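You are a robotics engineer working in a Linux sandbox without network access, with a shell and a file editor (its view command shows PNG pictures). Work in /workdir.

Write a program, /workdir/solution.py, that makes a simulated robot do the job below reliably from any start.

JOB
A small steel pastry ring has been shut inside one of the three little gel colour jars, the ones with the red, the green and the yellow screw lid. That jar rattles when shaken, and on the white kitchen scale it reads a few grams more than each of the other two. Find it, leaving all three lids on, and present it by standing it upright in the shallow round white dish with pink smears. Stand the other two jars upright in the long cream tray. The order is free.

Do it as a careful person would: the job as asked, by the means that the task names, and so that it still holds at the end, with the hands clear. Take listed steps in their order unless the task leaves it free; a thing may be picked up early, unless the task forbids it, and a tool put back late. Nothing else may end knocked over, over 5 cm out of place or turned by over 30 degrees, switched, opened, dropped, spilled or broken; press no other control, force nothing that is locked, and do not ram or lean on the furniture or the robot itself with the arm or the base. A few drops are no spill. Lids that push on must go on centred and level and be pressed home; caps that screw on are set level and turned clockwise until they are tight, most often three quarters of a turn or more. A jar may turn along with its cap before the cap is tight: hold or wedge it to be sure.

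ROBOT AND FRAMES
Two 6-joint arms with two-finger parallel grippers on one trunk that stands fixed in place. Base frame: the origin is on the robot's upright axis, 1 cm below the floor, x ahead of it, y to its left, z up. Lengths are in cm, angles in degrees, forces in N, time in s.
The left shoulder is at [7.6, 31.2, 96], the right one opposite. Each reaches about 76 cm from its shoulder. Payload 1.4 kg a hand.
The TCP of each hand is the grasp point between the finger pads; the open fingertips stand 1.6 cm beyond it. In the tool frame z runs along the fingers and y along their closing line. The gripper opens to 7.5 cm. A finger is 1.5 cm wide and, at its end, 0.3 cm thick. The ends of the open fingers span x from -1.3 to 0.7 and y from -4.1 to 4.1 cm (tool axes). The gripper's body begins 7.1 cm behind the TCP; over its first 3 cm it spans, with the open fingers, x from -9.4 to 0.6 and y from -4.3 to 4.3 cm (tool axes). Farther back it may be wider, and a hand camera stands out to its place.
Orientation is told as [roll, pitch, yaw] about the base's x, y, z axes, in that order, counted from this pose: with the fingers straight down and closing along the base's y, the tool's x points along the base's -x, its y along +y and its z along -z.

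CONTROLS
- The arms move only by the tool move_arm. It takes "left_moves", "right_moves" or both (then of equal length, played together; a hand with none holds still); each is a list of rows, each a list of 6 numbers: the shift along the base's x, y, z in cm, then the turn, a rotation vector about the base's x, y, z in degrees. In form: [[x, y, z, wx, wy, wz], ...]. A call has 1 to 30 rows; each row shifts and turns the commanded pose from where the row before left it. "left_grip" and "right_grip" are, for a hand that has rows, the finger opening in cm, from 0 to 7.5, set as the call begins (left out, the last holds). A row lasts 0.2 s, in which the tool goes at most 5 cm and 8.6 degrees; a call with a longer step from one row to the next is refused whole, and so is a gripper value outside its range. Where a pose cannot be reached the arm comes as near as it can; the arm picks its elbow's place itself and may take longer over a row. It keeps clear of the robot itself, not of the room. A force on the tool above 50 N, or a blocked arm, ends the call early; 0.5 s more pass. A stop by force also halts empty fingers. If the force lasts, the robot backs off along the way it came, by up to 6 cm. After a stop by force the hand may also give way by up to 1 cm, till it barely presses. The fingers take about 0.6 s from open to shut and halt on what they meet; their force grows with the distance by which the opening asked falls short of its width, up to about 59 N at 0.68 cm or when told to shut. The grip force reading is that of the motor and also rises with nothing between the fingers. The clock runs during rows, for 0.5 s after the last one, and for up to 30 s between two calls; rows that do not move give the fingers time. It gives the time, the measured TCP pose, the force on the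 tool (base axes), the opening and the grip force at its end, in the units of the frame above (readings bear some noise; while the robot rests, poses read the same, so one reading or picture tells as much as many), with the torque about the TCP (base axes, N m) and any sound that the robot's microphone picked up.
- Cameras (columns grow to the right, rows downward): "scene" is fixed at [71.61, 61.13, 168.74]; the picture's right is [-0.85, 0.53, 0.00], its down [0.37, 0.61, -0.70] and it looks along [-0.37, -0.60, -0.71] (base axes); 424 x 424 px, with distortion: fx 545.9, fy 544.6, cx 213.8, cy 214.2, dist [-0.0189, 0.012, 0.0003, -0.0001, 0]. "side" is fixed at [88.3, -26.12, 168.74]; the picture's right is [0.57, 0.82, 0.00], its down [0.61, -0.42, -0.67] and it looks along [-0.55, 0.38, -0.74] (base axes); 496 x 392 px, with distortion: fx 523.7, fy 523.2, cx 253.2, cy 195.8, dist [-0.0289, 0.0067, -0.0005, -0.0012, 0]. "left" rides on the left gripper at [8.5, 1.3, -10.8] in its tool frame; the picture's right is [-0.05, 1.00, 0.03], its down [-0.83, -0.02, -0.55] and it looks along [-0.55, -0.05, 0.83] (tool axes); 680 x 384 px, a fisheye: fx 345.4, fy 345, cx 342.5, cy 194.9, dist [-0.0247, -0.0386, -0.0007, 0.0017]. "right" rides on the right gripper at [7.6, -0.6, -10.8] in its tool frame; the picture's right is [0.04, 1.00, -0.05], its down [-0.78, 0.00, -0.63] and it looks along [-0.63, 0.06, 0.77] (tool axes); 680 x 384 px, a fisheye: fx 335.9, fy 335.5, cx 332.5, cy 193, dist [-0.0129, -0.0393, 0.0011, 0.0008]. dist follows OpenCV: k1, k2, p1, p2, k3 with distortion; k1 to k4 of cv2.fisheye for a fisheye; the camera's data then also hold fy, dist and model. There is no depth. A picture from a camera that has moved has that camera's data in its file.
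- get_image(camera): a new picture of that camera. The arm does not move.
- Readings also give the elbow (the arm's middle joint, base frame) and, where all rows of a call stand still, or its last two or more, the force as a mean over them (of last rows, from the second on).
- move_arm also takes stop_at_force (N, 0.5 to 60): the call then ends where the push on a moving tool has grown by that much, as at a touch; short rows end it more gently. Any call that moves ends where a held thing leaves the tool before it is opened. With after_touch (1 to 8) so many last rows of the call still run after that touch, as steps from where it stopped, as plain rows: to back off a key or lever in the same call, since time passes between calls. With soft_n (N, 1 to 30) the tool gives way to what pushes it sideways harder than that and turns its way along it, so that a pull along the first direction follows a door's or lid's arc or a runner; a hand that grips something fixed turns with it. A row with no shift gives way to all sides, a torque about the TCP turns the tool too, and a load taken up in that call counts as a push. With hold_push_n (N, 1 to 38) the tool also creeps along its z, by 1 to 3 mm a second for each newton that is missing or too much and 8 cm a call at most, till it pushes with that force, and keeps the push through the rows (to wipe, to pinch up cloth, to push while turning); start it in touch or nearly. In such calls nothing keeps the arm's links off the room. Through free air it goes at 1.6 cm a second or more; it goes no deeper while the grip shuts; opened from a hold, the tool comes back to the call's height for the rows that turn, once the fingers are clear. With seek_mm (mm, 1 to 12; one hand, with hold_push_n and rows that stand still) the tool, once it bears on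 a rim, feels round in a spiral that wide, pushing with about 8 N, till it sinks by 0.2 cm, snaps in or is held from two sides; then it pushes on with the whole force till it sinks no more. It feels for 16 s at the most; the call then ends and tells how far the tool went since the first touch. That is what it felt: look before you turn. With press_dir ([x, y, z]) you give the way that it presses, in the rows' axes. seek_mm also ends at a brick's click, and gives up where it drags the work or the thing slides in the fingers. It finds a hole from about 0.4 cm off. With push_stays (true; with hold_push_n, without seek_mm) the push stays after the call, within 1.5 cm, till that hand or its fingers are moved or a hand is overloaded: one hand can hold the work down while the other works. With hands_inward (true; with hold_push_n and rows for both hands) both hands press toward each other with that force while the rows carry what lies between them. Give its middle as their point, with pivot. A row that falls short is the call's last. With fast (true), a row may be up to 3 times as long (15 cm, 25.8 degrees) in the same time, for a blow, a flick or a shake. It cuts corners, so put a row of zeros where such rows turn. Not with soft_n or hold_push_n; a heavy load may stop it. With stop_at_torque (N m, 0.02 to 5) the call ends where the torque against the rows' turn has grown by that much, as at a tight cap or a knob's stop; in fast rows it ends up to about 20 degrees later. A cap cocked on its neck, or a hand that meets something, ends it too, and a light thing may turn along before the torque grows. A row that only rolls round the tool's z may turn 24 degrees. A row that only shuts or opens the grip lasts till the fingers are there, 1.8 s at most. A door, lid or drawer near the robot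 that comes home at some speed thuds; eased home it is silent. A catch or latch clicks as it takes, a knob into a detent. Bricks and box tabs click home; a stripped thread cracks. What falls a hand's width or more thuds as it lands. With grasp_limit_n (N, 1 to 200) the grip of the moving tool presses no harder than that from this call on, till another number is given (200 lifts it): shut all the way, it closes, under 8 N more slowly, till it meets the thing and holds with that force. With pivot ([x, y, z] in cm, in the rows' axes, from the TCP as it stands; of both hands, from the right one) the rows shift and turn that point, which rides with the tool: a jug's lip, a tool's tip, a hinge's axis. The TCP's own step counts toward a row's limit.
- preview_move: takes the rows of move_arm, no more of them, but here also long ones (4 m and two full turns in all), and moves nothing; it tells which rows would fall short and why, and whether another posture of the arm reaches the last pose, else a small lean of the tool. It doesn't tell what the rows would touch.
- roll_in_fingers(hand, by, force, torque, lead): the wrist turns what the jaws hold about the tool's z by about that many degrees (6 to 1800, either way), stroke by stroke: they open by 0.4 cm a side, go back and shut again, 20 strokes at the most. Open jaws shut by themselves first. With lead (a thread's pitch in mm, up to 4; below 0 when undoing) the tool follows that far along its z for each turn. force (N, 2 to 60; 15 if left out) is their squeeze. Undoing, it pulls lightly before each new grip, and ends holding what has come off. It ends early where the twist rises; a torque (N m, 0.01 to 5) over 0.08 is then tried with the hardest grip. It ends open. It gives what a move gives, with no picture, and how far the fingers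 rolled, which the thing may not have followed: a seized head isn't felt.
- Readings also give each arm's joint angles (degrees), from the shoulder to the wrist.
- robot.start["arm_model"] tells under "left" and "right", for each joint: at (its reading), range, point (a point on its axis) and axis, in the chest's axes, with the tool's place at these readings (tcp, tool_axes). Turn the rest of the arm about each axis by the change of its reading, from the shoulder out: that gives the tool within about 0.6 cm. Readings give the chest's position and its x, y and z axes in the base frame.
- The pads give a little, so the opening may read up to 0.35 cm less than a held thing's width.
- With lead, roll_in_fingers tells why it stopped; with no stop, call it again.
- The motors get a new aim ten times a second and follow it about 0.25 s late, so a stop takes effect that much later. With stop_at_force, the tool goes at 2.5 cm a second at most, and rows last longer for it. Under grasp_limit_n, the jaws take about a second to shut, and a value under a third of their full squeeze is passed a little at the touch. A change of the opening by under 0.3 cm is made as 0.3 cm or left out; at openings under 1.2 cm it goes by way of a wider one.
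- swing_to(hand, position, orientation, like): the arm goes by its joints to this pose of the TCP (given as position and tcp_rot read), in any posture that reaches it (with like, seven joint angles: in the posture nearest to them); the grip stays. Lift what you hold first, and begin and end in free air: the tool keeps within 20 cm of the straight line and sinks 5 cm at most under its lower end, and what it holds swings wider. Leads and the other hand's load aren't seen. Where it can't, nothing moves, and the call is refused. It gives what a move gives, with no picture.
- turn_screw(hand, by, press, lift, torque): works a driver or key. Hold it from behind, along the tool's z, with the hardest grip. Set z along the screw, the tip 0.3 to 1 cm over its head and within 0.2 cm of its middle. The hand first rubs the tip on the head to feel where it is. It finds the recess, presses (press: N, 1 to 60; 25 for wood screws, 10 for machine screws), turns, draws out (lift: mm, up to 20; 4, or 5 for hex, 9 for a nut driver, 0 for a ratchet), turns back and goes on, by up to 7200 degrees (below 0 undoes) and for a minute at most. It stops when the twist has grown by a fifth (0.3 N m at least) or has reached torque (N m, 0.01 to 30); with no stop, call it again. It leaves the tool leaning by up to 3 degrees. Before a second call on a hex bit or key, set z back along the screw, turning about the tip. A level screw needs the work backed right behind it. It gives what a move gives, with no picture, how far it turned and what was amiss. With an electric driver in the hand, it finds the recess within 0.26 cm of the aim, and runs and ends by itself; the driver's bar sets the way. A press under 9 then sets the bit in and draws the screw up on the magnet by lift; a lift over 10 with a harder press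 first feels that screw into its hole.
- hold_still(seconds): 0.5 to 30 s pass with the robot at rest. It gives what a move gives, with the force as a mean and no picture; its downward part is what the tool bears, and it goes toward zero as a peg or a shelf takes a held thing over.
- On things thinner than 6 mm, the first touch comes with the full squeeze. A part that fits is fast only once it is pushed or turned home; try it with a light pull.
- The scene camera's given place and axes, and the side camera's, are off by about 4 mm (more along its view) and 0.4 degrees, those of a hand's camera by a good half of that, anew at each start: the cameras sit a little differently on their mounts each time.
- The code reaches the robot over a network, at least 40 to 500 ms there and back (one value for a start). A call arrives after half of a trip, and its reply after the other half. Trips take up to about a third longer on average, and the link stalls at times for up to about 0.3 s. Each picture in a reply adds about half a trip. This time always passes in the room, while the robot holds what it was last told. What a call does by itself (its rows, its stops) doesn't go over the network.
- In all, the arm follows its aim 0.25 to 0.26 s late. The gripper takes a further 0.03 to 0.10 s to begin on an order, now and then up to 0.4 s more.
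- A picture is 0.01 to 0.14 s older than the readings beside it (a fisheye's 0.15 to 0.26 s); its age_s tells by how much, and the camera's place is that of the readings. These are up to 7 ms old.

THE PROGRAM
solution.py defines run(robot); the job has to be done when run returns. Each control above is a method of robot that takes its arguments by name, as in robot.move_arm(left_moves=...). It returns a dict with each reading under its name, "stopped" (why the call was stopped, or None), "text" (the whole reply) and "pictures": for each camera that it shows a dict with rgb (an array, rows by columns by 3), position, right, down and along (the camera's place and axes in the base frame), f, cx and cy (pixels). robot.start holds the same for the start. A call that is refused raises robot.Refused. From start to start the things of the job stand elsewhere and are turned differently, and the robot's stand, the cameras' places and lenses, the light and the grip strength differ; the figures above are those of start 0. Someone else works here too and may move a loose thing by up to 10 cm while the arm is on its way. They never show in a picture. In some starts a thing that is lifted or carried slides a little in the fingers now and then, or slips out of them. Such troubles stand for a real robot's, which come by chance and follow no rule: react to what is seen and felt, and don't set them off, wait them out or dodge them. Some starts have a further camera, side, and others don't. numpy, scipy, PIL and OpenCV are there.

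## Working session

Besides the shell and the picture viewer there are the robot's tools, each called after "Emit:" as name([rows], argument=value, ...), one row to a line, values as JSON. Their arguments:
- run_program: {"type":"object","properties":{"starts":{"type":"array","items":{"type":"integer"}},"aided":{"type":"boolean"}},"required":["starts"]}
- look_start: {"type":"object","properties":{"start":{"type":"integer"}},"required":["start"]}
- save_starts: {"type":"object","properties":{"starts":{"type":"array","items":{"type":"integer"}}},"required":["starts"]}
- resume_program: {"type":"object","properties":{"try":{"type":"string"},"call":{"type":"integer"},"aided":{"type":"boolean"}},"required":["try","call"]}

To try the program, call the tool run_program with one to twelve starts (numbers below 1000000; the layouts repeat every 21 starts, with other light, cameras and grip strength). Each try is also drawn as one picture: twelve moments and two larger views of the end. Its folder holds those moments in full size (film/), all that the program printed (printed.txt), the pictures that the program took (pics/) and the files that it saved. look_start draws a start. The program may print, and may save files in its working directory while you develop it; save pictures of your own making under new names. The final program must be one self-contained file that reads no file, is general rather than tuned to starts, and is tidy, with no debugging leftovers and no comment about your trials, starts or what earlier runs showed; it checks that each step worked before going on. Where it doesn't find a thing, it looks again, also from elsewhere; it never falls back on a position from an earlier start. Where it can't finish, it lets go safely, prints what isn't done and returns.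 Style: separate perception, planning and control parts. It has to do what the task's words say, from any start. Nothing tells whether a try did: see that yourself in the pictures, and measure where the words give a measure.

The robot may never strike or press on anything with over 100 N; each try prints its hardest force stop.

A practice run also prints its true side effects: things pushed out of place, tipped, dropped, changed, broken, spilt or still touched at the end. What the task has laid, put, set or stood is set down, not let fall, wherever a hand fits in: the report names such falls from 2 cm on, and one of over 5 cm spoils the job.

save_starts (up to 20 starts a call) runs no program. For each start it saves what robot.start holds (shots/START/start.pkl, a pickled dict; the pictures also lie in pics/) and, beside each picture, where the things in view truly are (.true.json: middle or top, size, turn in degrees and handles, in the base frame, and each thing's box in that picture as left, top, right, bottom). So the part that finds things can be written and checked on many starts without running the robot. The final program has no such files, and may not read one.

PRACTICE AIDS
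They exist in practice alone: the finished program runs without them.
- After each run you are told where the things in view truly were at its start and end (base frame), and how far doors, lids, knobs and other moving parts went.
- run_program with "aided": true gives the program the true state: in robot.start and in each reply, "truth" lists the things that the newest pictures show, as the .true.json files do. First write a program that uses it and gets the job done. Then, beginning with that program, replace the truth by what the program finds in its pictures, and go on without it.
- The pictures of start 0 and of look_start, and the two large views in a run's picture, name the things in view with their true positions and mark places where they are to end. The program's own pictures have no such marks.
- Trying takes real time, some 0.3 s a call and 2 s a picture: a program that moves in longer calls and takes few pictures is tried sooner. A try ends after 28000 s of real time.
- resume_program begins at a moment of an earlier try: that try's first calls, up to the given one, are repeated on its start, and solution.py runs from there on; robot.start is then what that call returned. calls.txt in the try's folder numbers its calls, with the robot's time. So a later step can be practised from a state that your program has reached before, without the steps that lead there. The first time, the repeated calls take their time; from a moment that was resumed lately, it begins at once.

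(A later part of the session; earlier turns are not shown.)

```bash
cd /workdir/dev; sed -n 128,150p src/c_plan.py; cat build.sh; cat topple.py; cat harness.py; cat summ.sh
```

```text
    return cost.min(axis=1), azimuths[cost.argmin(axis=1)]


def keeps_apart(world, spot, distance):
    return all(np.linalg.norm(spot[:2] - jar.middle[:2]) > distance for jar in world.jars.values())


def spots_on(world, name):
    """Free places for a jar on a flat thing, each with a cost that grows away from the best ones."""
    flat = world.flats[name]
    if name == "dish":
        local = [((0.0, 0.0), 0.0)]
    elif name == "tray":
        local = [((s, 0.0), ((abs(s) - 4.5) / 1.8) ** 2) for s in np.arange(-6.0, 6.1, 1.5)]
    else:
        local = [((s, t), (s * s + t * t) / 16.0) for s in (-3.5, 0.0, 3.5) for t in (-3.5, 0.0, 3.5)]
    return [(flat.to_base(p), cost) for p, cost in local if keeps_apart(world, flat.to_base(p), 5.5)]


def spots_on_counter(world):
    """Bare places on the counter where a jar can wait, with a cost for being near to other things."""
    room = np.min([flat.outside_by(world.bare) for flat in world.flats.values()]
                  + [np.linalg.norm(world.bare - jar.middle[:2], axis=1) - 4.0 for jar in world.jars.values()], axis=0)
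cd /workdir/dev; cat src/*.py > final.py; if [ "$1" = dev ]; then cat final.py harness.py $2 > ../solution.py; else cp final.py ../solution.py; fi; python3 -c "exec(open('final.py').read())"; wc -l ../solution.py
# practice: lay jars down on purpose, then let the program stand them up
def topple(j,rng):
    w=j.world
    for n in range(200):
        c=COLOURS[rng.integers(3)];m=plan_move(j.geometries,w,c,None)
        if m is None: continue
        arm=j.arms[m.hand];g=arm.geometry;o=w.without(c)
        a,b=[(j.home[c],w.place('scale')),(w.place('scale'),w.place('tray')),(j.home[c],w.place('dish')),(j.home[c],w.place('tray'))][rng.choice([0,0,0,1,2,3])]
        p=a+(b-a)*rng.random()+rng.normal(0,1.5,2)
        if p[0]<43: continue
        grasp=Pose(w.jars[c].lid,m.axes);held=w.jars[c].in_tool(grasp)
        axes=turn_matrix(rng.uniform(-100,100)*UP)@turn_matrix(58*heading(rng.uniform(0,360)))@m.axes
        end=holding_at(held,axes,p,w.floor_at(p)+0.3)
        if min(np.linalg.norm(p-o.place(k)) for k in o.jars)<7: continue
        if not g.reaches(end,1.2) or hand_room(g,o,end,OPENING)<1.2: continue
        if plan_carry(g,o,lifted(w,grasp,w.jars[c]),holding_at(held,axes,p,w.counter+CARRY_HEIGHT))[0]>60: continue
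        print('TOPPLE',c,p.round(1))
        j.approach(arm,c,grasp);held=j.pick(arm,c,grasp);j.carry(arm,c,held,axes,p);j.set_down(arm,held,axes,p,1.8)
        return
def jobrun(j):
    rng=np.random.default_rng(int(j.robot.start['pictures']['scene']['f']*100));n=0;sb=0
    for k in range(16):
        try:
            j.let_go();j.look_over_counter()
            if not hasattr(j,'home'): j.home={c:j.world.place(c) for c in COLOURS}
            f=[c for c in COLOURS if not j.world.jars[c].upright]
            if f: j.raise_jar(f[0])
            elif n==3: break
            else: n+=1;topple(j,rng)
        except Setback as e:
            print('Setback',e);sb+=1
            if sb>3: break
Job.run=jobrun


# ---------------- DEV HARNESS ----------------
import pickle,builtins,traceback,sys,time
OUT=open('out.txt','w')
def print(*a):
    builtins.print(*a,file=OUT,flush=True)
LOG=[]
class Rec:
    def __init__(s,robot):
        s.robot=robot;s.start=dict(robot.start);s.Refused=robot.Refused;s.last=robot.start;s.truth={};s.note(robot.start,'start')
        if int(robot.start['pictures']['scene']['f']*10)%2: s.start['pictures']={c:p for c,p in s.start['pictures'].items() if c!='side'}
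        print('cams',list(s.start['pictures']))
    def tag(s):
        f=sys._getframe();n=[]
        while f:
            if isinstance(f.f_locals.get('self'),Job) and f.f_code.co_name not in('run','run_errand','view','close_view','<dictcomp>'): n.append(f.f_code.co_name)
            f=f.f_back
        return '/'.join(n[::-1])
    def note(s,r,tag):
        LOG.append((tag,r));js=[]
        for t in r.get('truth',[]):
            if 'centre' in t and t['name'] in('mixing dish','pot tray','kitchen scale'):
                n=t['name'].split()[1]
                if n in s.truth and np.linalg.norm(np.subtract(s.truth[n]['centre'],t['centre']))>0.25: print('  !MOVED',n,s.truth[n]['centre'],t['centre'],tag,s.last['t'],s.last['left_position'],s.last['right_position'])
                s.truth[n]=t
            if t['name']=='gel color jar' and t['centre'] not in [j['centre'] for j in js]: js.append(t)
        if len(js)==3:
            for c,t in zip(('red','yellow','green'),js):
                o=s.truth.get(c)
                near=min(np.linalg.norm(np.subtract(t['centre'],s.last[h+'_position']))+(9 if s.last[h+'_opening']>4 else 0) for h in HANDS)
                if o and near>4.5 and np.linalg.norm(np.subtract(o['centre'],t['centre']))>0.45: print('  !JAR',c,o['centre'],t['centre'],t['tilt'],tag,s.last['t'],s.last['left_position'],s.last['right_position'])
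                s.truth[c]=t
    def move_arm(s,**kw):
        r=s.last=s.robot.move_arm(**kw);s.note(r,s.tag())
        x=[l for l in r['text'].split('\n') if not l.startswith(('t:','left_','right_','chest','left joints allow','right joints allow','taken'))]
        if x: print('  !TEXT',r['t'],s.tag(),x)
        return r
    def get_image(s,camera):
        r=s.robot.get_image(camera=camera);s.note(r,s.tag());return r
def wrap(cls,name,after):
    f=getattr(cls,name)
    def g(self,*a,**k):
        r=f(self,*a,**k)
        try: after(self,r,*a)
        except Exception as e: print('dbg',name,repr(e))
        return r
    setattr(cls,name,g)
def errs(j):
    T=j.robot.truth
    if not T: return ''
    D=np.array([j.world.place(n)-T[n]['centre'][:2] for n in THINGS]);m=np.median(D,axis=0)
    return 'dz %.1f common %s rel %s tilts %s bare %d'%(j.world.counter-T['dish']['foot_top_z'][0],m.round(1),np.linalg.norm(D-m,axis=1).round(1),[(round(j.world.jars[c].tilt),T[c]['tilt']) for c in COLOURS if T[c]['tilt']>3 or j.world.jars[c].tilt>3],len(j.world.bare))
wrap(Job,'look_over_counter',lambda j,r:print(j.robot.last['t'],'#%d survey'%len(LOG),errs(j)))
wrap(Job,'watch',lambda j,r,a,c:(r[1] or len(r[0])<3+len(c)) and print('   #%d watch unseen'%len(LOG),[n for n in (*c,*SHAPES) if n not in r[0]],'moved',r[1],errs(j) if r[1] else ''))
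wrap(Job,'plan',lambda j,m,c,g,*a:print('  plan',c,g,m.hand,m.goal,m.spot.round(1),'cost %.1f pitch %.0f'%(m.cost,np.degrees(np.arccos(-m.axes[2,2])))))
wrap(Job,'aim_at_jar',lambda j,r,a,*k:print('   #%d aim'%len(LOG),r if r is None else round(r,2),a.geometry.offset.round(1)))
wrap(Job,'aim_at_flat',lambda j,r,a,*k:print('   #%d aimflat'%len(LOG),r is not None,a.geometry.offset.round(1)))
wrap(Job,'see_held',lambda j,r,a,v,c,h:print('   hang',(r.middle-h.middle).round(1),'unseen' if r is h else '',a.opening,*(('foot %.1f'%(j.robot.truth[c]['foot_top_z'][0]-j.robot.truth['dish']['foot_top_z'][0]),'tilt',j.robot.truth[c]['tilt']) if j.robot.truth else ())))
_pt=plan_turnover
def desc(g,p):
    az=azimuth_of(np.cross(p.axes[:,1],UP));return 'sw %.0f p %.0f yz %.2f'%((az-g.azimuth(p.position)+180)%360-180,np.degrees(np.arctan2(p.axes[:,2]@heading(az),-p.axes[2,2])),p.axes[2,1])
def plan_turnover(G,w,c,*a):
    o=_pt(G,w,c,*a);j=w.jars[c]
    print('  TURN',c,j.middle.round(1),w.flat_under(j.middle),'tilt %.0f az %.0f'%(j.tilt,azimuth_of(j.axis)),*(('cost %.1f'%o.cost,o.hand,desc(G[o.hand],o.grasp),'->',desc(G[o.hand],o.release),'UP' if o.placed.upright else 'lie',o.placed.middle[:2].round(1),w.flat_under(o.placed.middle)) if o else ('None',)))
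    return o
def touched(a,r,low):
    T=a.robot.truth
    if T:
        c=min(COLOURS,key=lambda c:np.linalg.norm(T[c]['centre']-a.pose.position));n=min(SHAPES,key=lambda n:np.linalg.norm(np.subtract(T[c]['centre'],T[n]['centre'])))
        f=Flat(SHAPES[n],np.array(T[n]['centre'][:2]),T[n]['yaw']+(90 if n=='scale' else 0))
        print('   touch',r,'%.1f'%(a.pose.position[2]-low-2.5),c,T[c]['centre'][:2],n,f.to_local(np.array(T[c]['centre'])).round(1),'foot %.1f'%(T[c]['foot_top_z'][0]-T['dish']['foot_top_z'][0]),'tilt',T[c]['tilt'],a.opening)
wrap(Arm,'lower_to_touch',touched)
def run(robot):
    t0=time.time()
    try: Job(Rec(robot)).run()
    except Exception: print('!CRASH',traceback.format_exc())
    finally:
        print('real time %.0f calls %d'%(time.time()-t0,len(LOG)))
        for tag,r in LOG:
            for p in r['pictures'].values(): p['rgb']=cv2.imencode('.png',p['rgb'])[1]
        pickle.dump(LOG,open('log.pkl','wb'))
for d in /workdir/runs/$1_*; do echo "== $(basename $d) $(head -1 $d/out.txt | tr -d "'[],") | $(grep weighs $d/out.txt | awk '{printf "%s %s ",$2,$5}') moves $(grep -c touch $d/out.txt) | $(tail -1 $d/out.txt)"; grep -E '!|Setback|Not done|aim None|aimflat False|touch False|TURN|Error|moved \[.[a-z]' $d/out.txt | cut -c1-230 | head -${2:-14}; done
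```

```bash
cd /workdir/dev; cat src/b1_view.py src/b2_jar.py src/b3_flat.py
```

```text
# ======================================================================================================
# Perception
# ======================================================================================================

# ---- Pictures ----

HUES = {"red": (-4.0, 17.0, 0.33), "green": (130.0, 32.0, 0.22), "yellow": (52.0, 18.0, 0.38)}  # hue, spread, saturation
WRIST, PALM = (-4.4, 0.0, -24.0), (-4.4, 0.0, -8.0)  # in tool axes


@dataclass(frozen=True)
class View:
    """A picture with its camera's pose, whose axes are the picture's right and down and the way it looks."""
    camera: str
    picture: dict
    pose: Pose
    pivot: np.ndarray  # the point about which the pose's error mostly turns it
    colours: dict = None  # for each jar's colour: 1 where it shows, -1 where it doesn't, 0 where it may be hidden
    whiteness: np.ndarray = None
    open_to_counter: np.ndarray = None  # 0 on the arms, the jars and the lens's black border, else 1

    def project(self, points):
        p = self.picture
        x, y, z = np.moveaxis((points - self.pose.position) @ self.pose.axes, -1, 0)
        if p.get("model") == "fisheye":
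            off_axis = np.maximum(np.hypot(x, y), 1e-9)
            angle = np.minimum(np.arctan2(off_axis, z), 1.45)
            gain = angle * np.polyval([*p["dist"][::-1], 1.0], angle ** 2) / off_axis
            u, v = gain * x, gain * y
        else:
            k1, k2, p1, p2, k3 = p.get("dist", np.zeros(5))
            depth = np.maximum(z, 0.6 * np.hypot(x, y) + 1e-9)
            x, y = x / depth, y / depth
            r2 = x * x + y * y
            gain = 1 + r2 * (k1 + r2 * (k2 + r2 * k3)) + 2 * (p1 * y + p2 * x)
            u, v = gain * x + p2 * r2, gain * y + p1 * r2
        return np.stack([p["cx"] + p["f"] * u, p["cy"] + p.get("fy", p["f"]) * v], axis=-1)

    def ray(self, pixel):
        p = self.picture
        matrix = np.array([[p["f"], 0, p["cx"]], [0, p.get("fy", p["f"]), p["cy"]], [0, 0, 1]], float)
        lens = cv2.fisheye if p.get("model") == "fisheye" else cv2
        flat = lens.undistortPoints(np.array([[pixel]], float), matrix, np.array(p.get("dist", np.zeros(5)), float))
        return self.pose.axes @ unit(np.append(flat, 1.0))

    def sample(self, image, points):
        """The image's values where a grid of points shows in it, 0 beyond its border."""
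        return cv2.remap(image, self.project(points).astype(np.float32), None, cv2.INTER_LINEAR)

    def corrected(self, turn, shift=0.0):
        """The same picture from a pose that is turned about the pivot, then shifted."""
        matrix = turn_matrix(turn)
        pose = Pose(self.pivot + matrix @ (self.pose.position - self.pivot) + shift, matrix @ self.pose.axes)
        return replace(self, pose=pose, pivot=self.pivot + shift)


@dataclass(frozen=True)
class Sighting:
    """A thing as one picture shows it, in the camera's axes; its distance comes from its apparent size."""
    camera: str
    point: np.ndarray  # a jar's middle, or the centre of a flat thing's rim
    direction: np.ndarray  # a jar's axis, or a flat thing's long side
    covariance: np.ndarray
    quality: float  # 1 for a perfect match

    def place(self, view):
        return view.pose.position + view.pose.axes @ self.point


def make_sighting(view, point, direction, covariance, quality):
    axes = view.pose.axes
    return Sighting(view.camera, (point - view.pose.position) @ axes, direction @ axes, axes.T @ covariance @ axes, quality)


def sight_line_covariance(line, across, along):
    lengthwise = np.outer(unit(line), unit(line))
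    return across ** 2 * (np.eye(3) - lengthwise) + along ** 2 * lengthwise


def hand_solids(opening):
    """Corners, in tool axes, of the convex parts of a hand that its own camera sees."""
    solids = [[(x, y, z) for x in (-9.6, -4.0, 1.0) for y in np.linspace(-5.5, 5.5, 7) for z in (-6.6, -10.0, -14.0)]]
    for side in (-1, 1):
        solids.append([(x, side * (opening / 2 + y), z)
                       for z, back, thickness in ((1.8, -1.0, 0.4), (-5.2, -7.0, 2.6), (-7.0, -9.6, 2.0))
                       for x in (back, 0.9) for y in (-0.1, thickness)])
    return [np.array(solid) for solid in solids]


def arm_solids(posture):
    """Corners, in the base frame, of convex solids for an arm's forearm and wrist."""
    ball = unit(np.array([(x, y, z) for x in (-1, 0, 1) for y in (-1, 0, 1) for z in (-1, 0, 1) if x or y or z]))
    wrist, palm = (posture.tool.position + posture.tool.axes @ point for point in (WRIST, PALM))
    return [np.concatenate([end + 4.0 * ball for end in ends])
            for ends in ((wrist, palm), (wrist, posture.elbow, posture.elbow + 6.0 * UP))]


def clear_pixels(view, postures):
    """1 where the camera sees the room, 0 on the arms and on a hand camera's black border."""
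    clear = np.ones(view.picture["rgb"].shape[:2], np.float32)
    for hand, posture in postures.items():
        if hand == view.camera:
            black = (cv2.blur(view.picture["rgb"].max(axis=2), (3, 3)) < 10).astype(np.uint8)
            clear *= 1 - cv2.dilate(cv2.erode(black, np.ones((5, 5))), np.ones((13, 13)))
            solids = [posture.tool.position + solid @ posture.tool.axes.T for solid in hand_solids(posture.opening)]
        else:
            solids = [solid[(solid - view.pose.position) @ view.pose.axes[:, 2] > 0] for solid in arm_solids(posture)]
        for solid in filter(len, solids):
            cv2.fillConvexPoly(clear, cv2.convexHull(view.project(solid).round().astype(np.int32)), 0)
    return clear


def colour_shares(rgb):
    """For each of the jars' colours, the share of every pixel that has it, whatever the camera's colour cast."""
    brightest = rgb.max(axis=2)
    plain = rgb[(brightest < 250) & (rgb.min(axis=2) > 0.55 * brightest + 10)]
    cast = np.median(plain / plain.mean(axis=1, keepdims=True), axis=0) if len(plain) else 1.0
    hue, saturation, value = cv2.split(cv2.cvtColor(rgb / (255 * cast), cv2.COLOR_RGB2HSV))
    shares = {}
    for colour, (middle, spread, least) in HUES.items():
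        off_hue = np.abs((hue - middle + 180) % 360 - 180)
        strength = saturation * value * np.cos(np.radians(np.minimum(2 * off_hue, 89)))
        core = ((off_hue < spread) & (saturation > least) & (strength > 0.05)).astype(np.float32)
        peak = cv2.dilate(cv2.blur(strength, (3, 3)) * core, np.ones((5, 5)))
        share = np.divide(strength, 0.85 * peak, out=np.zeros_like(peak), where=peak > 0)
        shares[colour] = np.maximum(np.minimum(share, 1), cv2.erode(core, np.ones((3, 3))))
    return shares


def make_view(camera, picture, postures):
    """Prepares a picture that was taken with the arms in these postures."""
    pose = Pose(np.array(picture["position"], float), np.column_stack([picture[key] for key in ("right", "down", "along")]))
    view = View(camera, picture, pose, (postures[camera].tool if camera in postures else pose).position)
    rgb = picture["rgb"].astype(np.float32)
    clear = clear_pixels(view, postures)
    shares = colour_shares(rgb)
    any_colour = sum(shares.values())
    colours = {}
    for colour, share in shares.items():
        vote = np.clip(4 * share - 2, -1, 1)
        colours[colour] = np.where(vote > 0, vote, vote * np.clip(clear - 0.8 * (any_colour - share), 0.05, 1))
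    red, green, blue = cv2.split(np.log(cv2.GaussianBlur(rgb, (0, 0), 0.8) + 10))
    coloured = cv2.morphologyEx((any_colour > 0.5).astype(np.float32), cv2.MORPH_OPEN, np.ones((7, 7)))
    return replace(view, colours=colours, whiteness=3 * blue - red - green,
                   open_to_counter=cv2.erode(clear * (1 - coloured), np.ones((3, 3))))


# ---- Jars ----

JAR_PROFILE = ((0.0, 1.68), (0.15, 1.78), (1.55, 1.78), (2.85, 1.17), (3.0, 1.46), (3.1, 1.18), (3.36, 1.18),
               (3.38, 1.5), (4.38, 1.5), (4.47, 1.42))  # level, radius
LABEL_PART = 1  # the stretch of the profile that a white label covers in part
CROP_PIXELS = 50  # from the middle of a crop to its border


def facing_axes(view, point):
    """Right, down and ahead for a crop that faces the camera from point."""
    ahead = unit(point - view.pose.position)
    right = unit(np.cross(view.pose.axes[:, 1], ahead))
    return np.array([right, np.cross(ahead, right), ahead])


def silhouette(view, jar, pitch):
    """Masks of the jar's coloured part and of its label's band, in a crop with pitch cm to a pixel."""
    axes, to_camera = facing_axes(view, jar.middle), view.pose.position - jar.middle
    across = np.linalg.svd(jar.axis[None])[2][1:]
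    circle = heading(np.arange(0.0, 360.0, 15.0))[:, :2] @ across
    rings = (np.array([jar.at_level(level) + radius * circle for level, radius in JAR_PROFILE]) - view.pose.position) @ axes.T
    half, fine = int(3.2 / pitch), 3
    pixels = (rings[..., :2] / rings[..., 2:] * np.linalg.norm(to_camera) / pitch + half + 0.5) * fine - 0.5
    masks = np.zeros(((2 * half + 1) * fine,) * 2 + (2,), np.float32)
    eye_level = to_camera @ jar.axis + JAR_HEIGHT / 2
    for part in sorted(range(len(JAR_PROFILE) - 1), key=lambda k: -abs(JAR_PROFILE[k][0] + JAR_PROFILE[k + 1][0] - 2 * eye_level)):
        hull = cv2.convexHull(pixels[part:part + 2].reshape(-1, 2).round().astype(np.int32))
        cv2.fillConvexPoly(masks, hull, (0, 1) if part == LABEL_PART else (1, 0))
    return cv2.split(cv2.resize(masks, None, fx=1 / fine, fy=1 / fine, interpolation=cv2.INTER_AREA))


def crop_points(view, middle, pitch):
    right, down, _ = facing_axes(view, middle)
    steps = np.arange(-CROP_PIXELS, CROP_PIXELS + 1)[:, None] * pitch
    return middle + steps[None] * right + steps[:, None] * down


def match_jar(view, evidence, jar, pitch, stretches):
    """The area of evidence that the jar covers at best, and the jar there: shifted across the view, and stretched away."""
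    coloured, label = silhouette(view, jar, pitch)
    half, fits = len(label) // 2, []
    for stretch in stretches:
        points = crop_points(view, view.pose.position + stretch * (jar.middle - view.pose.position), pitch)
        crop = view.sample(evidence, points)
        gain = cv2.matchTemplate(crop, coloured, cv2.TM_CCORR) + cv2.matchTemplate(np.maximum(crop, -0.1), label, cv2.TM_CCORR)
        _, best, _, (column, row) = cv2.minMaxLoc(gain)
        fits.append((best * (pitch / stretch) ** 2, Jar(points[row + half, column + half], jar.axis)))
    return max(fits, key=lambda fit: fit[0])


def match_quality(view, evidence, jar):
    """How much of the jar's silhouette has its colour, less how much of that colour lies around it."""
    pitch = 0.09
    coloured, label = (np.pad(mask, CROP_PIXELS - len(mask) // 2) for mask in silhouette(view, jar, pitch))
    crop = view.sample(evidence, crop_points(view, jar.middle, pitch))
    away = pitch * cv2.distanceTransform((coloured + label < 0.5).astype(np.uint8), cv2.DIST_L2, 3)
    filled = (coloured * (crop + 1) / 2).sum()
    return (filled - np.maximum(crop, 0)[(away > 0.15) & (away < 1.3)].sum()) / coloured.sum()


def fit_jar(view, colour, guess):
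    """A sighting of the jar of this colour that fits the picture best around a rough guess."""
    evidence = view.colours[colour]
    _, jar = match_jar(view, evidence, guess, 0.13, np.geomspace(0.6, 1.9, 9))
    if match_quality(view, evidence, jar) > 0.35:
        _, jar = match_jar(view, evidence, jar, 0.08, np.geomspace(0.88, 1.14, 7))
        _, jar = match_jar(view, evidence, jar, 0.07, np.geomspace(0.97, 1.03, 7))
    line = jar.middle - view.pose.position
    distance = np.linalg.norm(line)
    pixel, quality = distance / view.picture["f"], match_quality(view, evidence, jar)
    doubt = 1 + 12 * max(0.92 - quality, 0)
    covariance = sight_line_covariance(line, doubt * (0.05 + pixel), doubt * distance * (0.01 + 0.35 * pixel))
    return make_sighting(view, jar.middle, jar.axis, covariance, quality)


def fit_axis(looks, colour):
    """The axis that best explains the jar's outlines, given as views with its middle in each; UP unless clearly not."""
    def area(angles):
        return np.mean([match_jar(view, view.colours[colour], Jar(middle, axis_at(*angles)), 0.1, (0.96, 1.04))[0]
                        for view, middle in looks])

    best = max(((tilt, azimuth) for tilt in (35.0, LYING_TILT) for azimuth in range(0, 360, 30)), key=area)
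    for step in (16.0, 16.0, 8.0, 4.0):
        best = max(best + step * np.array([(0, 0), (1, 0), (-1, 0), (0, 1), (0, -1)]), key=area)
    return axis_at(*best) if abs(best[0]) > 15.0 and area(best) > area((0.0, 0.0)) + 0.6 else UP


def in_work_area(point):
    return 20.0 < point[0] < 85.0 and abs(point[1]) < 60.0 and 70.0 < point[2] < 112.0


def sight_jars(view, colour):
    """Sightings of whatever looks like a jar of this colour before the robot, standing or lying."""
    patches = cv2.morphologyEx((view.colours[colour] > 0).astype(np.uint8), cv2.MORPH_OPEN, np.ones((5, 5)))
    _, _, stats, centres = cv2.connectedComponentsWithStats(cv2.morphologyEx(patches, cv2.MORPH_CLOSE, np.ones((5, 5))))
    sightings = []
    for centre, area in zip(centres[1:], stats[1:, cv2.CC_STAT_AREA]):
        line = view.ray(centre) * view.picture["f"] * np.sqrt(11.0 / area)
        if area > 50 and any(in_work_area(view.pose.position + stretch * line) for stretch in (0.65, 0.8, 1.0, 1.3)):
            sighting = fit_jar(view, colour, Jar(view.pose.position + line, UP))
            if 0.25 < sighting.quality < 0.85:
                lying = [match_jar(view, view.colours[colour], Jar(sighting.place(view), axis_at(LYING_TILT, azimuth)),
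                                   0.13, (0.8, 0.9, 1.0)) for azimuth in range(0, 360, 45)]
                other = fit_jar(view, colour, max(lying, key=lambda fit: fit[0])[1])
                sighting = other if other.quality > sighting.quality + 0.08 else sighting
            sightings.append(sighting)
    return [s for s in sightings if s.quality > 0.62 and in_work_area(s.place(view))]


# ---- Dish, tray and scale ----

MAP_PITCH = 0.4  # cm to a pixel of a view from above


def outline(shape, count):
    """Evenly spread points of a shape's outline and their outward normals, in its own axes."""
    normals = heading(np.concatenate([np.linspace(a + 0.01, a + 89.99, 20) for a in (0, 90, 180, 270)] + [[0.01]]))
    points = np.sign(normals) * [shape.half_length - shape.corner, shape.half_width - shape.corner, 0] + shape.corner * normals
    run = np.append(0, np.cumsum(np.linalg.norm(np.diff(points, axis=0), axis=1)))
    stations = np.linspace(0, run[-1], count, endpoint=False)
    return [np.column_stack([np.interp(stations, run, column) for column in table.T]) for table in (points, normals)]


def search_flat(view, shape, around, reach, yaws):
    """Rough poses of a flat thing's rim, level with around and within reach of it, by the edges seen from above."""
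    border = int(np.hypot(shape.half_length, shape.half_width) * 1.1 / MAP_PITCH) + 2
    xs, ys = (np.arange(-int(r / MAP_PITCH) - border, int(r / MAP_PITCH) + border + 1) * MAP_PITCH for r in reach)
    grid = around + np.stack(np.broadcast_arrays(xs[:, None], ys[None], 0.0), axis=-1)
    white = view.sample(view.whiteness, grid)
    seen = cv2.erode(view.sample(view.open_to_counter, grid), np.ones((3, 3)))
    slope = np.stack([ndimage.gaussian_filter(white, 1.0, order) for order in ((1, 0), (0, 1))], axis=-1)
    slope /= np.hypot(np.linalg.norm(slope, axis=-1, keepdims=True), 0.035)
    votes = []
    for outward in heading(np.arange(0.0, 360.0, 15.0))[:, :2].astype(np.float32):
        edge = np.maximum(-slope @ outward, 0) ** 3 * seen
        votes.append(0.7 * cv2.dilate(edge, np.ones((3, 3))) + 0.3 * edge - 0.5 * seen)
    points, normals = outline(shape, 48)
    rows, columns = len(xs) - 2 * border, len(ys) - 2 * border
    best, best_yaw = np.full((rows, columns), -np.inf), np.zeros((rows, columns))
    for yaw in yaws:
        kinds = np.round((azimuth_of(normals) + yaw) / 15.0).astype(int) % len(votes)
        for size in (0.93, 1.0, 1.07):
            offsets = np.round(size * points @ turn_matrix(yaw * UP).T / MAP_PITCH).astype(int) + border
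            score = sum(votes[kind][i:i + rows, j:j + columns] for (i, j, _), kind in zip(offsets, kinds))
            best_yaw[score > best] = yaw
            best = np.maximum(best, score)
    peaks = np.argwhere((best == ndimage.maximum_filter(best, 21)) & (best > 0.06 * len(points)))
    peaks = sorted(peaks, key=lambda peak: -best[tuple(peak)])[:2]
    return [Pose(grid[i + border, j + border], turn_matrix(best_yaw[i, j] * UP)) for i, j in peaks]


def find_edges(view, rim, points, normals, width):
    """Across each outline point: the pixel where the whiteness falls most, the direction, how clearly, and if it's in view."""
    pixels = view.project(rim.position + points @ rim.axes.T)
    along = unit(view.project(rim.position + (points + 0.1 * np.cross(UP, normals)) @ rim.axes.T) - pixels)
    outward = along[:, ::-1] * [-1, 1]
    steps = np.linspace(-1.0, 1.0, 41)
    reach = 3.0 + width * view.picture["f"] / np.linalg.norm(rim.position + points @ rim.axes.T - view.pose.position, axis=1)
    lines = (pixels[:, None] + (reach[:, None] * steps)[..., None] * outward[:, None]).astype(np.float32)
    white = np.exp(cv2.remap(view.whiteness, lines, None, cv2.INTER_LINEAR, borderMode=cv2.BORDER_REPLICATE))
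    fall = -ndimage.gaussian_filter1d(white / white.max(axis=1, keepdims=True), 2.5, order=1, mode="nearest")
    peak = (fall * (1 - 0.6 * steps ** 2)).argmax(axis=1)
    rows = np.arange(len(points))
    seen = cv2.remap(view.open_to_counter, lines, None, cv2.INTER_LINEAR)[:, :14].mean(axis=1) > 0.5
    seen &= cv2.remap(np.ones_like(view.whiteness), lines, None, cv2.INTER_LINEAR)[:, 26] > 0.9
    inside = np.where(steps < steps[peak, None], white, 1e-9).max(axis=1)
    as_white = np.clip(3 + np.log(inside / np.percentile(inside[seen], 70)) / 0.2, 0, 1) if seen.any() else 0.0
    return lines[rows, peak], outward, np.clip(fall[rows, peak] / 0.008 - 0.6, 0, 1) * as_white * seen, seen


def fit_flat(view, shape, guess, height_doubt=1.5, tilt_doubt=2.0):
    """A sighting of the rim that fits the picture's edges best near a rough pose."""
    points, normals = outline(shape, 90)

    def posed(change):
        return Pose(guess.position + change[:3], turn_matrix(change[3:]) @ guess.axes)

    def misses(change):
        rim = posed(change)
        return ((view.project(rim.position + points @ rim.axes.T) - edges) * outward).sum(axis=1)

    change, doubts = np.zeros(6), np.array([4.0, 4.0, height_doubt, tilt_doubt, tilt_doubt, 15.0])
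    pixel = np.linalg.norm(guess.position - view.pose.position) / view.picture["f"]
    for width in (1.2, 0.7, 0.4, 0.3):
        edges, outward, clarity, seen = find_edges(view, posed(change), points, normals, width)
        slack = 0.5 + 0.25 * width / pixel
        fit = optimize.least_squares(lambda c: np.append(0.6 * clarity * np.arctan(misses(c) / slack), c / doubts), change,
                                     max_nfev=12)
        change = fit.x
    rim, matched = posed(change), clarity * (np.abs(misses(change)) < 1.6 * slack)
    quality = matched.sum() / (seen.sum() + 0.3 * (~seen).sum()) - 0.03 * ((change / doubts)[2:5] ** 2).sum()
    covariance = np.linalg.inv(fit.jac.T @ fit.jac)[:3, :3]
    line = rim.position - view.pose.position
    covariance += sight_line_covariance(line, 0.1 + pixel, np.linalg.norm(line) * (0.02 + 0.5 * pixel / shape.half_width))
    return make_sighting(view, rim.position, rim.axes[:, 0], covariance * (1 + 15 * max(0.8 - quality, 0)) ** 2, quality)


def sight_flats(view, name, counter):
    """Sightings of whatever looks like this flat thing on the counter before the robot."""
    shape = SHAPES[name]
    yaws = [0.0] if name == "dish" else np.arange(0.0, 180.0, 6.0)
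    guesses = search_flat(view, shape, np.array([53.0, 0.0, counter + shape.rim]), (25.0, 52.0), yaws)
    return [s for s in (fit_flat(view, shape, guess) for guess in guesses) if s.quality > 0.4]
```

```bash
cd /workdir/dev; cat src/b4_survey.py src/b5_close.py src/b6_display.py; cat lib.py; cat tp.py
```

```text
# ---- All pictures together ----

def pose_doubts(camera):
    """How far off a camera's given pose may be: its turn about three axes and its shift along them."""
    return np.repeat([2.5, 0.6] if camera in HANDS else [0.35, 0.4], 3)


def agreeing_groups(views, sightings):
    """For each sighting, the best one from each camera that agrees with it; the group with the most support first."""
    places, covariances = [], []
    for sighting in sightings:
        view, (turn, shift) = views[sighting.camera], pose_doubts(sighting.camera)[[0, 3]]
        places.append(sighting.place(view))
        lever = places[-1] - view.pivot
        covariances.append(view.pose.axes @ sighting.covariance @ view.pose.axes.T
                           + sight_line_covariance(lever, shift + np.radians(turn) * np.linalg.norm(lever), shift))
    groups = []
    for seed, place, covariance in zip(sightings, places, covariances):
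        near = [s for s, p, c in zip(sightings, places, covariances)
                if (p - place) @ np.linalg.solve(c + covariance, p - place) < 11.0]
        group = {s.camera: s for s in [*sorted(near, key=lambda s: s.quality), seed]}
        groups.append(sorted(group.values(), key=lambda s: -s.quality))
    return sorted(groups, key=support, reverse=True)


def support(group):
    return sum(sighting.quality ** 4 for sighting in group)


def adjust(views, groups, levels, known):
    """Fits the things' places, the counter's height and the cameras' errors to all sightings at once.

    levels gives each thing's height over the counter and its doubt. Things that have stayed where the
    known world has them keep the result in line with it.
    """
    cameras, names = list(views), list(groups)
    doubts = np.array([pose_doubts(camera) for camera in cameras])
    anchors = [(k, known.place(name)) for k, name in enumerate(names) if known.has(name)]
    terms = [(k, s, np.linalg.inv(np.linalg.cholesky(s.covariance))) for k, name in enumerate(names) for s in groups[name]]
    level, level_doubt = np.array([levels[name] for name in names]).T

    def unpack(x):
        return x[:doubts.size].reshape(-1, 6), x[doubts.size:-1].reshape(-1, 3), x[-1]

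    def softened(misses, limit):
        return misses / (1 + (misses / limit) ** 2) ** 0.35

    def residuals(x):
        errors, places, counter = unpack(x)
        poses = {camera: views[camera].corrected(e[:3], e[3:]).pose for camera, e in zip(cameras, errors)}
        seen = [softened(weight @ ((places[k] - poses[s.camera].position) @ poses[s.camera].axes - s.point), 2.0)
                for k, s, weight in terms]
        kept = [np.tanh(places[k, :2] - place) for k, place in anchors]
        return np.concatenate([(errors / doubts).ravel(), *seen, *kept, (places[:, 2] - counter - level) / level_doubt,
                               [(counter - known.counter) / 0.4 if known.counter else 0.0]])

    first = np.array([np.median([s.place(views[s.camera]) for s in groups[name]], axis=0) for name in names])
    guess = np.concatenate([np.zeros(doubts.size), first.ravel(), [np.median(first[:, 2] - level)]])
    errors, places, counter = unpack(optimize.least_squares(residuals, guess, ftol=1e-4, max_nfev=25).x)
    return {camera: views[camera].corrected(e[:3], e[3:]) for camera, e in zip(cameras, errors)}, dict(zip(names, places)), counter


def choose_flats(views, counter):
    """The best supported sightings of dish, tray and scale that don't claim the same patch of the counter."""
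    options = [(name, group) for name in SHAPES
               for group in agreeing_groups(views, [s for view in views.values() for s in sight_flats(view, name, counter)])]
    flats, groups = {}, {}
    for name, group in sorted(options, key=lambda option: -support(option[1])):
        view = views[group[0].camera]
        yaw = (azimuth_of(view.pose.axes @ group[0].direction) + 90.0) % 180.0 - 90.0
        flat = Flat(SHAPES[name], group[0].place(view)[:2], yaw)
        apart = all(min(flat.outside_by(other.centre), other.outside_by(flat.centre)) > 1.0 for other in flats.values())
        if name not in flats and apart and support(group) > 0.5:
            flats[name], groups[name] = flat, group
    return flats, groups


def bare_points(views, area, counter):
    """Points in an area of the counter around which at least one view shows nothing but counter."""
    (x0, y0), (x1, y1) = area.min(axis=0), area.max(axis=0)
    points = np.array([(x, y) for x in np.arange(x0, x1 + 2.0, 2.0) for y in np.arange(y0, y1 + 2.0, 2.0)
                       if cv2.pointPolygonTest(area, (float(x), float(y)), True) > -1.5])
    disc = np.concatenate([radius * heading(np.arange(0.0, 360.0, 6.0)) for radius in (0.8, 1.6, 2.4)])
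    patches = np.column_stack([points, np.full(len(points), counter)])[:, None] + disc
    plain = [(view.sample(view.open_to_counter, patches).min(axis=1) > 0.5)
             & (np.ptp(view.sample(view.whiteness, patches), axis=1) < 0.45) for view in views.values()]
    return points[np.any(plain, axis=0)]


@dataclass(frozen=True)
class Survey:
    """The world as some views show it, the views with their poses corrected, and the sightings of each thing."""
    world: World
    views: dict
    groups: dict

    def misfit(self, name, point):
        misses = [(point - s.place(self.views[s.camera])) @ self.views[s.camera].pose.axes for s in self.groups[name]]
        return sum(min(miss @ np.linalg.solve(s.covariance + 0.1 * np.eye(3), miss), 30.0) * s.quality ** 2
                   for s, miss in zip(self.groups[name], misses))

    def shows_moved(self, name, known):
        """Whether the thing is clearly no longer where the known world has it."""
        old, new = known.point(name), self.world.point(name)
        return np.linalg.norm((new - old)[:2]) > 1.5 and self.misfit(name, old) > self.misfit(name, new) + 8.0


def choose_jars(views, colours, counter):
    """The best supported sightings of each jar at about the counter's height; the jars tell it if it isn't known."""
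    sightings = {colour: [s for view in views.values() for s in sight_jars(view, colour)] for colour in colours}
    if counter is None and any(sightings.values()):
        best = [s for found in sightings.values() if found for s in agreeing_groups(views, found)[0]]
        counter = np.median([s.place(views[s.camera])[2] for s in best]) - JAR_HEIGHT / 2
    groups = {}
    for colour, found in sightings.items():
        level = [s for s in found if abs(s.place(views[s.camera])[2] - counter - 3.0) < 2.5 + 0.1 * np.linalg.norm(s.point)]
        options = agreeing_groups(views, level)
        if options and support(options[0]) > 0.5:
            groups[colour] = options[0]
    return groups


def survey(views, known, colours):
    """Finds the jars of these colours and the flat things in the views. What isn't found is left out."""
    groups = choose_jars(views, colours, known.counter)
    if not groups:
        return Survey(World(known.counter), views, groups)
    aligned, places, counter = adjust(views, groups, {colour: (JAR_HEIGHT / 2 + 0.3, 0.8) for colour in groups}, known)
    flats, flat_groups = choose_flats(aligned, counter)
    axes, levels = {}, {name: (SHAPES[name].rim, 0.15) for name in flats}
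    for colour, group in groups.items():
        standing = [s.quality > 0.9 and (views[s.camera].pose.axes @ s.direction)[2] > 0.9 for s in group]
        looks = [(aligned[s.camera], places[colour]) for s in group]
        axis = axes[colour] = UP if sum(standing) >= min(len(group), 2) else fit_axis(looks, colour)
        level = World(flats=flats).step_at(places[colour]) - Jar(np.zeros(3), axis).lowest
        levels[colour] = level, 0.25 if len(group) > 1 else 0.8
        if axis is not UP:
            groups[colour] = [fit_jar(view, colour, Jar(middle, axis)) for view, middle in looks]
    groups.update(flat_groups)
    aligned, places, counter = adjust(views, groups, levels, known)
    jars = {colour: Jar(places[colour], axis) for colour, axis in axes.items()}
    flats = {name: replace(flat, centre=places[name][:2]) for name, flat in flats.items()}
    area = cv2.convexHull(np.array([*known.area, *(place[:2] for place in places.values())], np.float32))[:, 0]
    return Survey(World(counter, jars, flats, area, bare_points(aligned, area, counter)), aligned, groups)


# ---- Close looks with a working hand ----

def blend(view, sighting, expected, doubt):
    """The likeliest place of a thing, given a sighting and a place where it is expected with this doubt."""
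    covariance = view.pose.axes @ sighting.covariance @ view.pose.axes.T + doubt ** 2 * np.eye(3)
    return expected + doubt ** 2 * np.linalg.solve(covariance, sighting.place(view) - expected)


def spot_jar(view, colour, expected, doubt):
    """The jar as a hand's camera sees it near where it is expected, or None."""
    sighting = fit_jar(view, colour, expected)
    if sighting.quality < 0.7 or np.linalg.norm(sighting.place(view) - expected.middle) > 2.0 + 2 * doubt:
        return None
    return Jar(blend(view, sighting, expected.middle, doubt), expected.axis)


def spot_flat(view, flat, counter):
    """The pose of a flat thing's rim as a hand's camera sees it near where it is expected, or None."""
    centre, yaws = np.append(flat.centre, counter + flat.shape.rim), flat.yaw + np.array([-4.0, 0.0, 4.0])
    guesses = [guess for lift in (-1.2, 0.0, 1.2) for guess in search_flat(view, flat.shape, centre + lift * UP, (3.0, 3.0), yaws)]
    sighting = max((fit_flat(view, flat.shape, guess) for guess in guesses), key=lambda s: s.quality, default=None)
    if sighting is None or sighting.quality < 0.55:
        return None
    return Pose(blend(view, sighting, centre, 1.0), turn_matrix(azimuth_of(view.pose.axes @ sighting.direction) * UP))


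# ---- The scale's display ----

DISPLAY_FROM_CENTRE = 8.6  # along the scale, toward its user
DISPLAY_PIXELS = 16.0  # to a cm
FONT = """
.......... .......... .......... .......... .......... .......... .......... .-------.. .......... .....-.... ..........
...+#++-.. ...+++-... ..-+#++-.. ..-++++-.. .....+#+.. .-++++++-. ...-+++-.. -#######+. ..-+#++-.. ..-+##+-.. ..+##+-++-
..+#####.. .-####+... .-######-. .-######-. ....+###.. .+##++++-. ..+#####-. .-+++####. .+##++##-. .+##++##-. .+##++###-
.-#+..+#+. .+++##-... .+#+.-+#+. .+#-..+#+. ...-####.. .+#-...... .-#+-.++-. .....-##+. .##-..+#+. .##-..+#+. -##-..-##-
.+#-..-#+. ....##-... .-+...+#+. ..-...-#+. ...+#+##.. .##-...... .+#-...... .....-#+.. .##-..+#+. -##...-##. -##....##-
.##-..-##. ....##-... ......+#+. .....-+#-. ..-#--##.. .##+-+-... .##-.--... .....##-.. .+#+..+#-. -##-..-##- -##....##-
.##-..-##. ....##-... .....+##-. ...-+##+.. .-#+..##.. .#######-. -######+.. ....+#+... ..+####-.. .+#+.-+##- -##....##-
.##-..-##- ....+#-... ....+##-.. ...-+##+.. .++...##.. .++---##+. -###--##+. ...-##-... .-##++#+.. .-###+###- -##-..-##-
.##-..-##. ....##-... ...+##-... .....-+#+. +#+..-##-. ......-##- -##-..-##. ...+#+.... -##-..+#+. ...---+##. .+##--###-
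.+#-..-##. ....##-... ..+#+-.... --....-##- #########- ......-##- -##-..-##- ...##-.... +#+...-##. ......-#+. ..+##++##-
.+#+..+#+. ....##-... .+##-..... +##-..-##- -----+##+- --+...+##. .+#-..-##. ..-##-.... +##...-##. .-+-..+#-. .......##-
.-##++##-. .-++###++. -###++++-. .+##++##+. .....-##.. .##+-+##+. .-##++##+. ..-##-.... -##+--##+. .-##++#+.. .-+-..-##.
..-####-.. .+######+. -#######+. ..+####+.. ......#+.. .-+####+.. ..+####+.. ..-#+..... .-#####+.. ..-+++-... .-##++##-.
....--.... .......... .-..---... ....--.... .......... ...---.... ....---... .......... ...----... .......... ..-++++-..
"""  # the digits and the unit, at half the resolution of the display's crop


def glyphs():
    cells = np.array([[[".-+#".index(mark) for mark in cell] for cell in row.split()] for row in FONT.strip().split("\n")])
    return [cv2.resize(cell.astype(np.float32), None, fx=2, fy=2) for cell in cells.swapaxes(0, 1)]


def display_ink(view, centre, yaw):
    """A crop of the display as seen from straight above: 1 on the strokes, also where glare pales them, and 0 between."""
    ahead, left = -np.arange(-36, 37) / DISPLAY_PIXELS, -np.arange(-88, 57) / DISPLAY_PIXELS
    points = centre + np.stack(np.broadcast_arrays(ahead[:, None], left[None], 0.0), axis=-1) @ turn_matrix(yaw * UP).T
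    grey = cv2.GaussianBlur(view.sample(view.picture["rgb"].mean(axis=2, dtype=np.float32), points), (0, 0), 0.6) + 1
    ink = 1 - grey / cv2.morphologyEx(grey, cv2.MORPH_CLOSE, np.ones((15, 15)))
    darkest = cv2.GaussianBlur(cv2.dilate(ink, np.ones((9, 9))), (0, 0), 2.0)
    return ink / np.maximum(darkest, max(0.55 * np.percentile(ink, 98), 0.05))


def read_display(view, centre, yaw):
    """The grams that the display at centre shows, its text's top toward yaw; None unless every digit is clear."""
    ink = np.pad(display_ink(view, centre, yaw), ((10, 0), (80, 0)))
    *digits, unit_glyph = glyphs()
    height, width = unit_glyph.shape
    _, likeness, _, (column, row) = cv2.minMaxLoc(cv2.matchTemplate(ink[10:, 164:], unit_glyph, cv2.TM_CCOEFF_NORMED))
    if likeness < 0.75:
        return None
    column, row, text = column + 164 - 30, row + 10 - 6, ""
    while len(text) < 3:
        if ink[row:row + height, column:column + width - 2].mean() < 0.22:
            break
        cell = ink[row - 3:row + height + 3, column - 3:column + width + 3]
        matches = [cv2.matchTemplate(cell, digit, cv2.TM_CCOEFF_NORMED).max() for digit in digits]
        second, best = np.sort(matches)[-2:]
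        if best < 0.8 or best - second < 0.05:
            return None
        column, text = column - width, str(np.argmax(matches)) + text
    return int(text) if text else None


import glob,pickle,json,time,sys
for f in sorted(glob.glob('/workdir/dev/src/[a-d]*.py')): exec(compile(open(f).read(),f,'exec'))
from mont import montage,load
RUNS=['011_start%d'%k for k in (0,1,3,4,5,6,7,8,9,10,11,12)]+['010_start2','010_start15']
def frames(run):
    """(tag,cam,picture,lastreply,truth list,truthworld)"""
    T={}
    for tag,r in pickle.load(open(f'/workdir/runs/{run}/log.pkl','rb')):
        if 't' in r: last=r
        js=[]
        for t in r.get('truth',[]):
            if 'centre' in t and t['name'] in('mixing dish','pot tray','kitchen scale'): T[t['name'].split()[1]]=t
            if t['name']=='gel color jar' and t['centre'] not in [j['centre'] for j in js]: js.append(t)
        if len(js)==3: T['jars']=dict(zip(('red','yellow','green'),js))
        w=None
        if 'dish' in T:
            w=World(T['dish']['foot_top_z'][0])
            for n in SHAPES:
                if n in T: w.flats[n]=Flat(SHAPES[n],np.array(T[n]['centre'][:2]),T[n]['yaw']+(90 if n=='scale' else 0))
            for c,t in T.get('jars',{}).items(): w.jars[c]=Jar(np.array(t['centre'])+0.15*UP,UP)
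        for p in r['pictures'].values():
            if p['rgb'].ndim<3: p['rgb']=cv2.imdecode(p['rgb'],1)
        for c,p in r['pictures'].items(): yield tag,c,p,last,r.get('truth'),w
def mk(c,p,last):
    return make_view(c,p,{h:posture_in(last,h) for h in HANDS})
def upr(c,im): return np.ascontiguousarray(im[::-1,::-1] if c in HANDS else im)
_L={}
def getlog(run):
    if run not in _L:
        _L.clear();L=pickle.load(open(f'/workdir/runs/{run}/log.pkl','rb'));out=[];T={}
        for tag,r in L:
            if 't' in r: last=r
            js=[]
            for t in r.get('truth',[]):
                if 'centre' in t and t['name'] in('mixing dish','pot tray','kitchen scale'): T[t['name'].split()[1]]=t
                if t['name']=='gel color jar' and t['centre'] not in [j['centre'] for j in js]: js.append(t)
            if len(js)==3: T.update(zip(('red','yellow','green'),js))
            for p in r['pictures'].values():
                if p['rgb'].ndim<3: p['rgb']=cv2.imdecode(p['rgb'],1)
            out.append((tag,r,last,dict(T)))
        _L[run]=out
    return _L[run]
def pics(run,a,b):
    return [(k,c,p,e[2],e[3]) for k,e in enumerate(getlog(run)) if a<=k<b for c,p in e[1]['pictures'].items()]
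def trueworld(T):
    w=World(T['dish']['foot_top_z'][0])
    for n in SHAPES: w.flats[n]=Flat(SHAPES[n],np.array(T[n]['centre'][:2]),T[n]['yaw']+(90 if n=='scale' else 0))
    for c in COLOURS: w.jars[c]=Jar(np.array(T[c]['centre'])+0.15*UP,UP)
    return w
exec(open('lib.py').read())
rng=np.random.default_rng(int(sys.argv[1]))
import os
if not os.path.exists('worlds.pkl'):
    W=[]
    for d in sorted(glob.glob('/workdir/runs/014_*')):
        run=os.path.basename(d);L=getlog(run)
        P=[p for p in pics(run,1,11) if L[p[0]][0].endswith('look_over_counter')]
        w,_=survey({c:mk(c,p,last) for k,c,p,last,T in P},World(),COLOURS)[:2]
        st=dict(L[0][1]);st['pictures']={c:{k:v for k,v in p.items() if k!='rgb'} for c,p in st['pictures'].items()}
        W.append((run,st,w))
    pickle.dump(W,open('worlds.pkl','wb'))
W=pickle.load(open('worlds.pkl','rb'))
def desc(g,p): 
    az=azimuth_of(np.cross(p.axes[:,1],UP));return 'sw %4.0f p %3.0f yz %.2f'%((az-g.azimuth(p.position)+180)%360-180,np.degrees(np.arctan2(p.axes[:,2]@heading(az),-p.axes[2,2])),p.axes[2,1])
for run,st,w in W:
    G={h:ArmGeometry(st,h) for h in HANDS}
    for n in range(int(sys.argv[2])):
        while 1:
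            c=rng.choice(COLOURS);a,b=[(w.place(c),w.place('scale')),(w.place('scale'),w.place('tray')),(w.place('scale'),w.place('dish'))][rng.choice([0,0,0,1,2])]
            p=a+(b-a)*rng.random()**1.5+rng.normal(0,2.5,2);ax=heading(rng.random()*360)
            j=Jar(np.append(p,w.floor_at(p)+1.7),unit(ax-0.07*UP))
            if free_room(w.without(c),np.array([j.at_level(1),j.at_level(3.5)])).min()>1.5: break
        w2=replace(w,jars={**w.jars,c:j});t=time.time();o=plan_turnover(G,w2,c)
        print(run[-2:],p.round(),w.flat_under(p),'az %4.0f'%azimuth_of(ax),'%.1fs'%(time.time()-t),end=' ')
        if o is None: print('NONE');continue
        g=G[o.hand];wc,_=plan_carry(g,w.without(c),lifted(w,o.grasp,j),lifted(w,o.release,o.placed))
        print('cost %.1f'%o.cost,o.opening,o.hand[0],desc(g,o.grasp),'->',desc(g,o.release),'UP' if o.placed.tilt<1 else 'lie',o.placed.middle[:2].round(),w.flat_under(o.placed.middle),'way %.0f'%wc)
```

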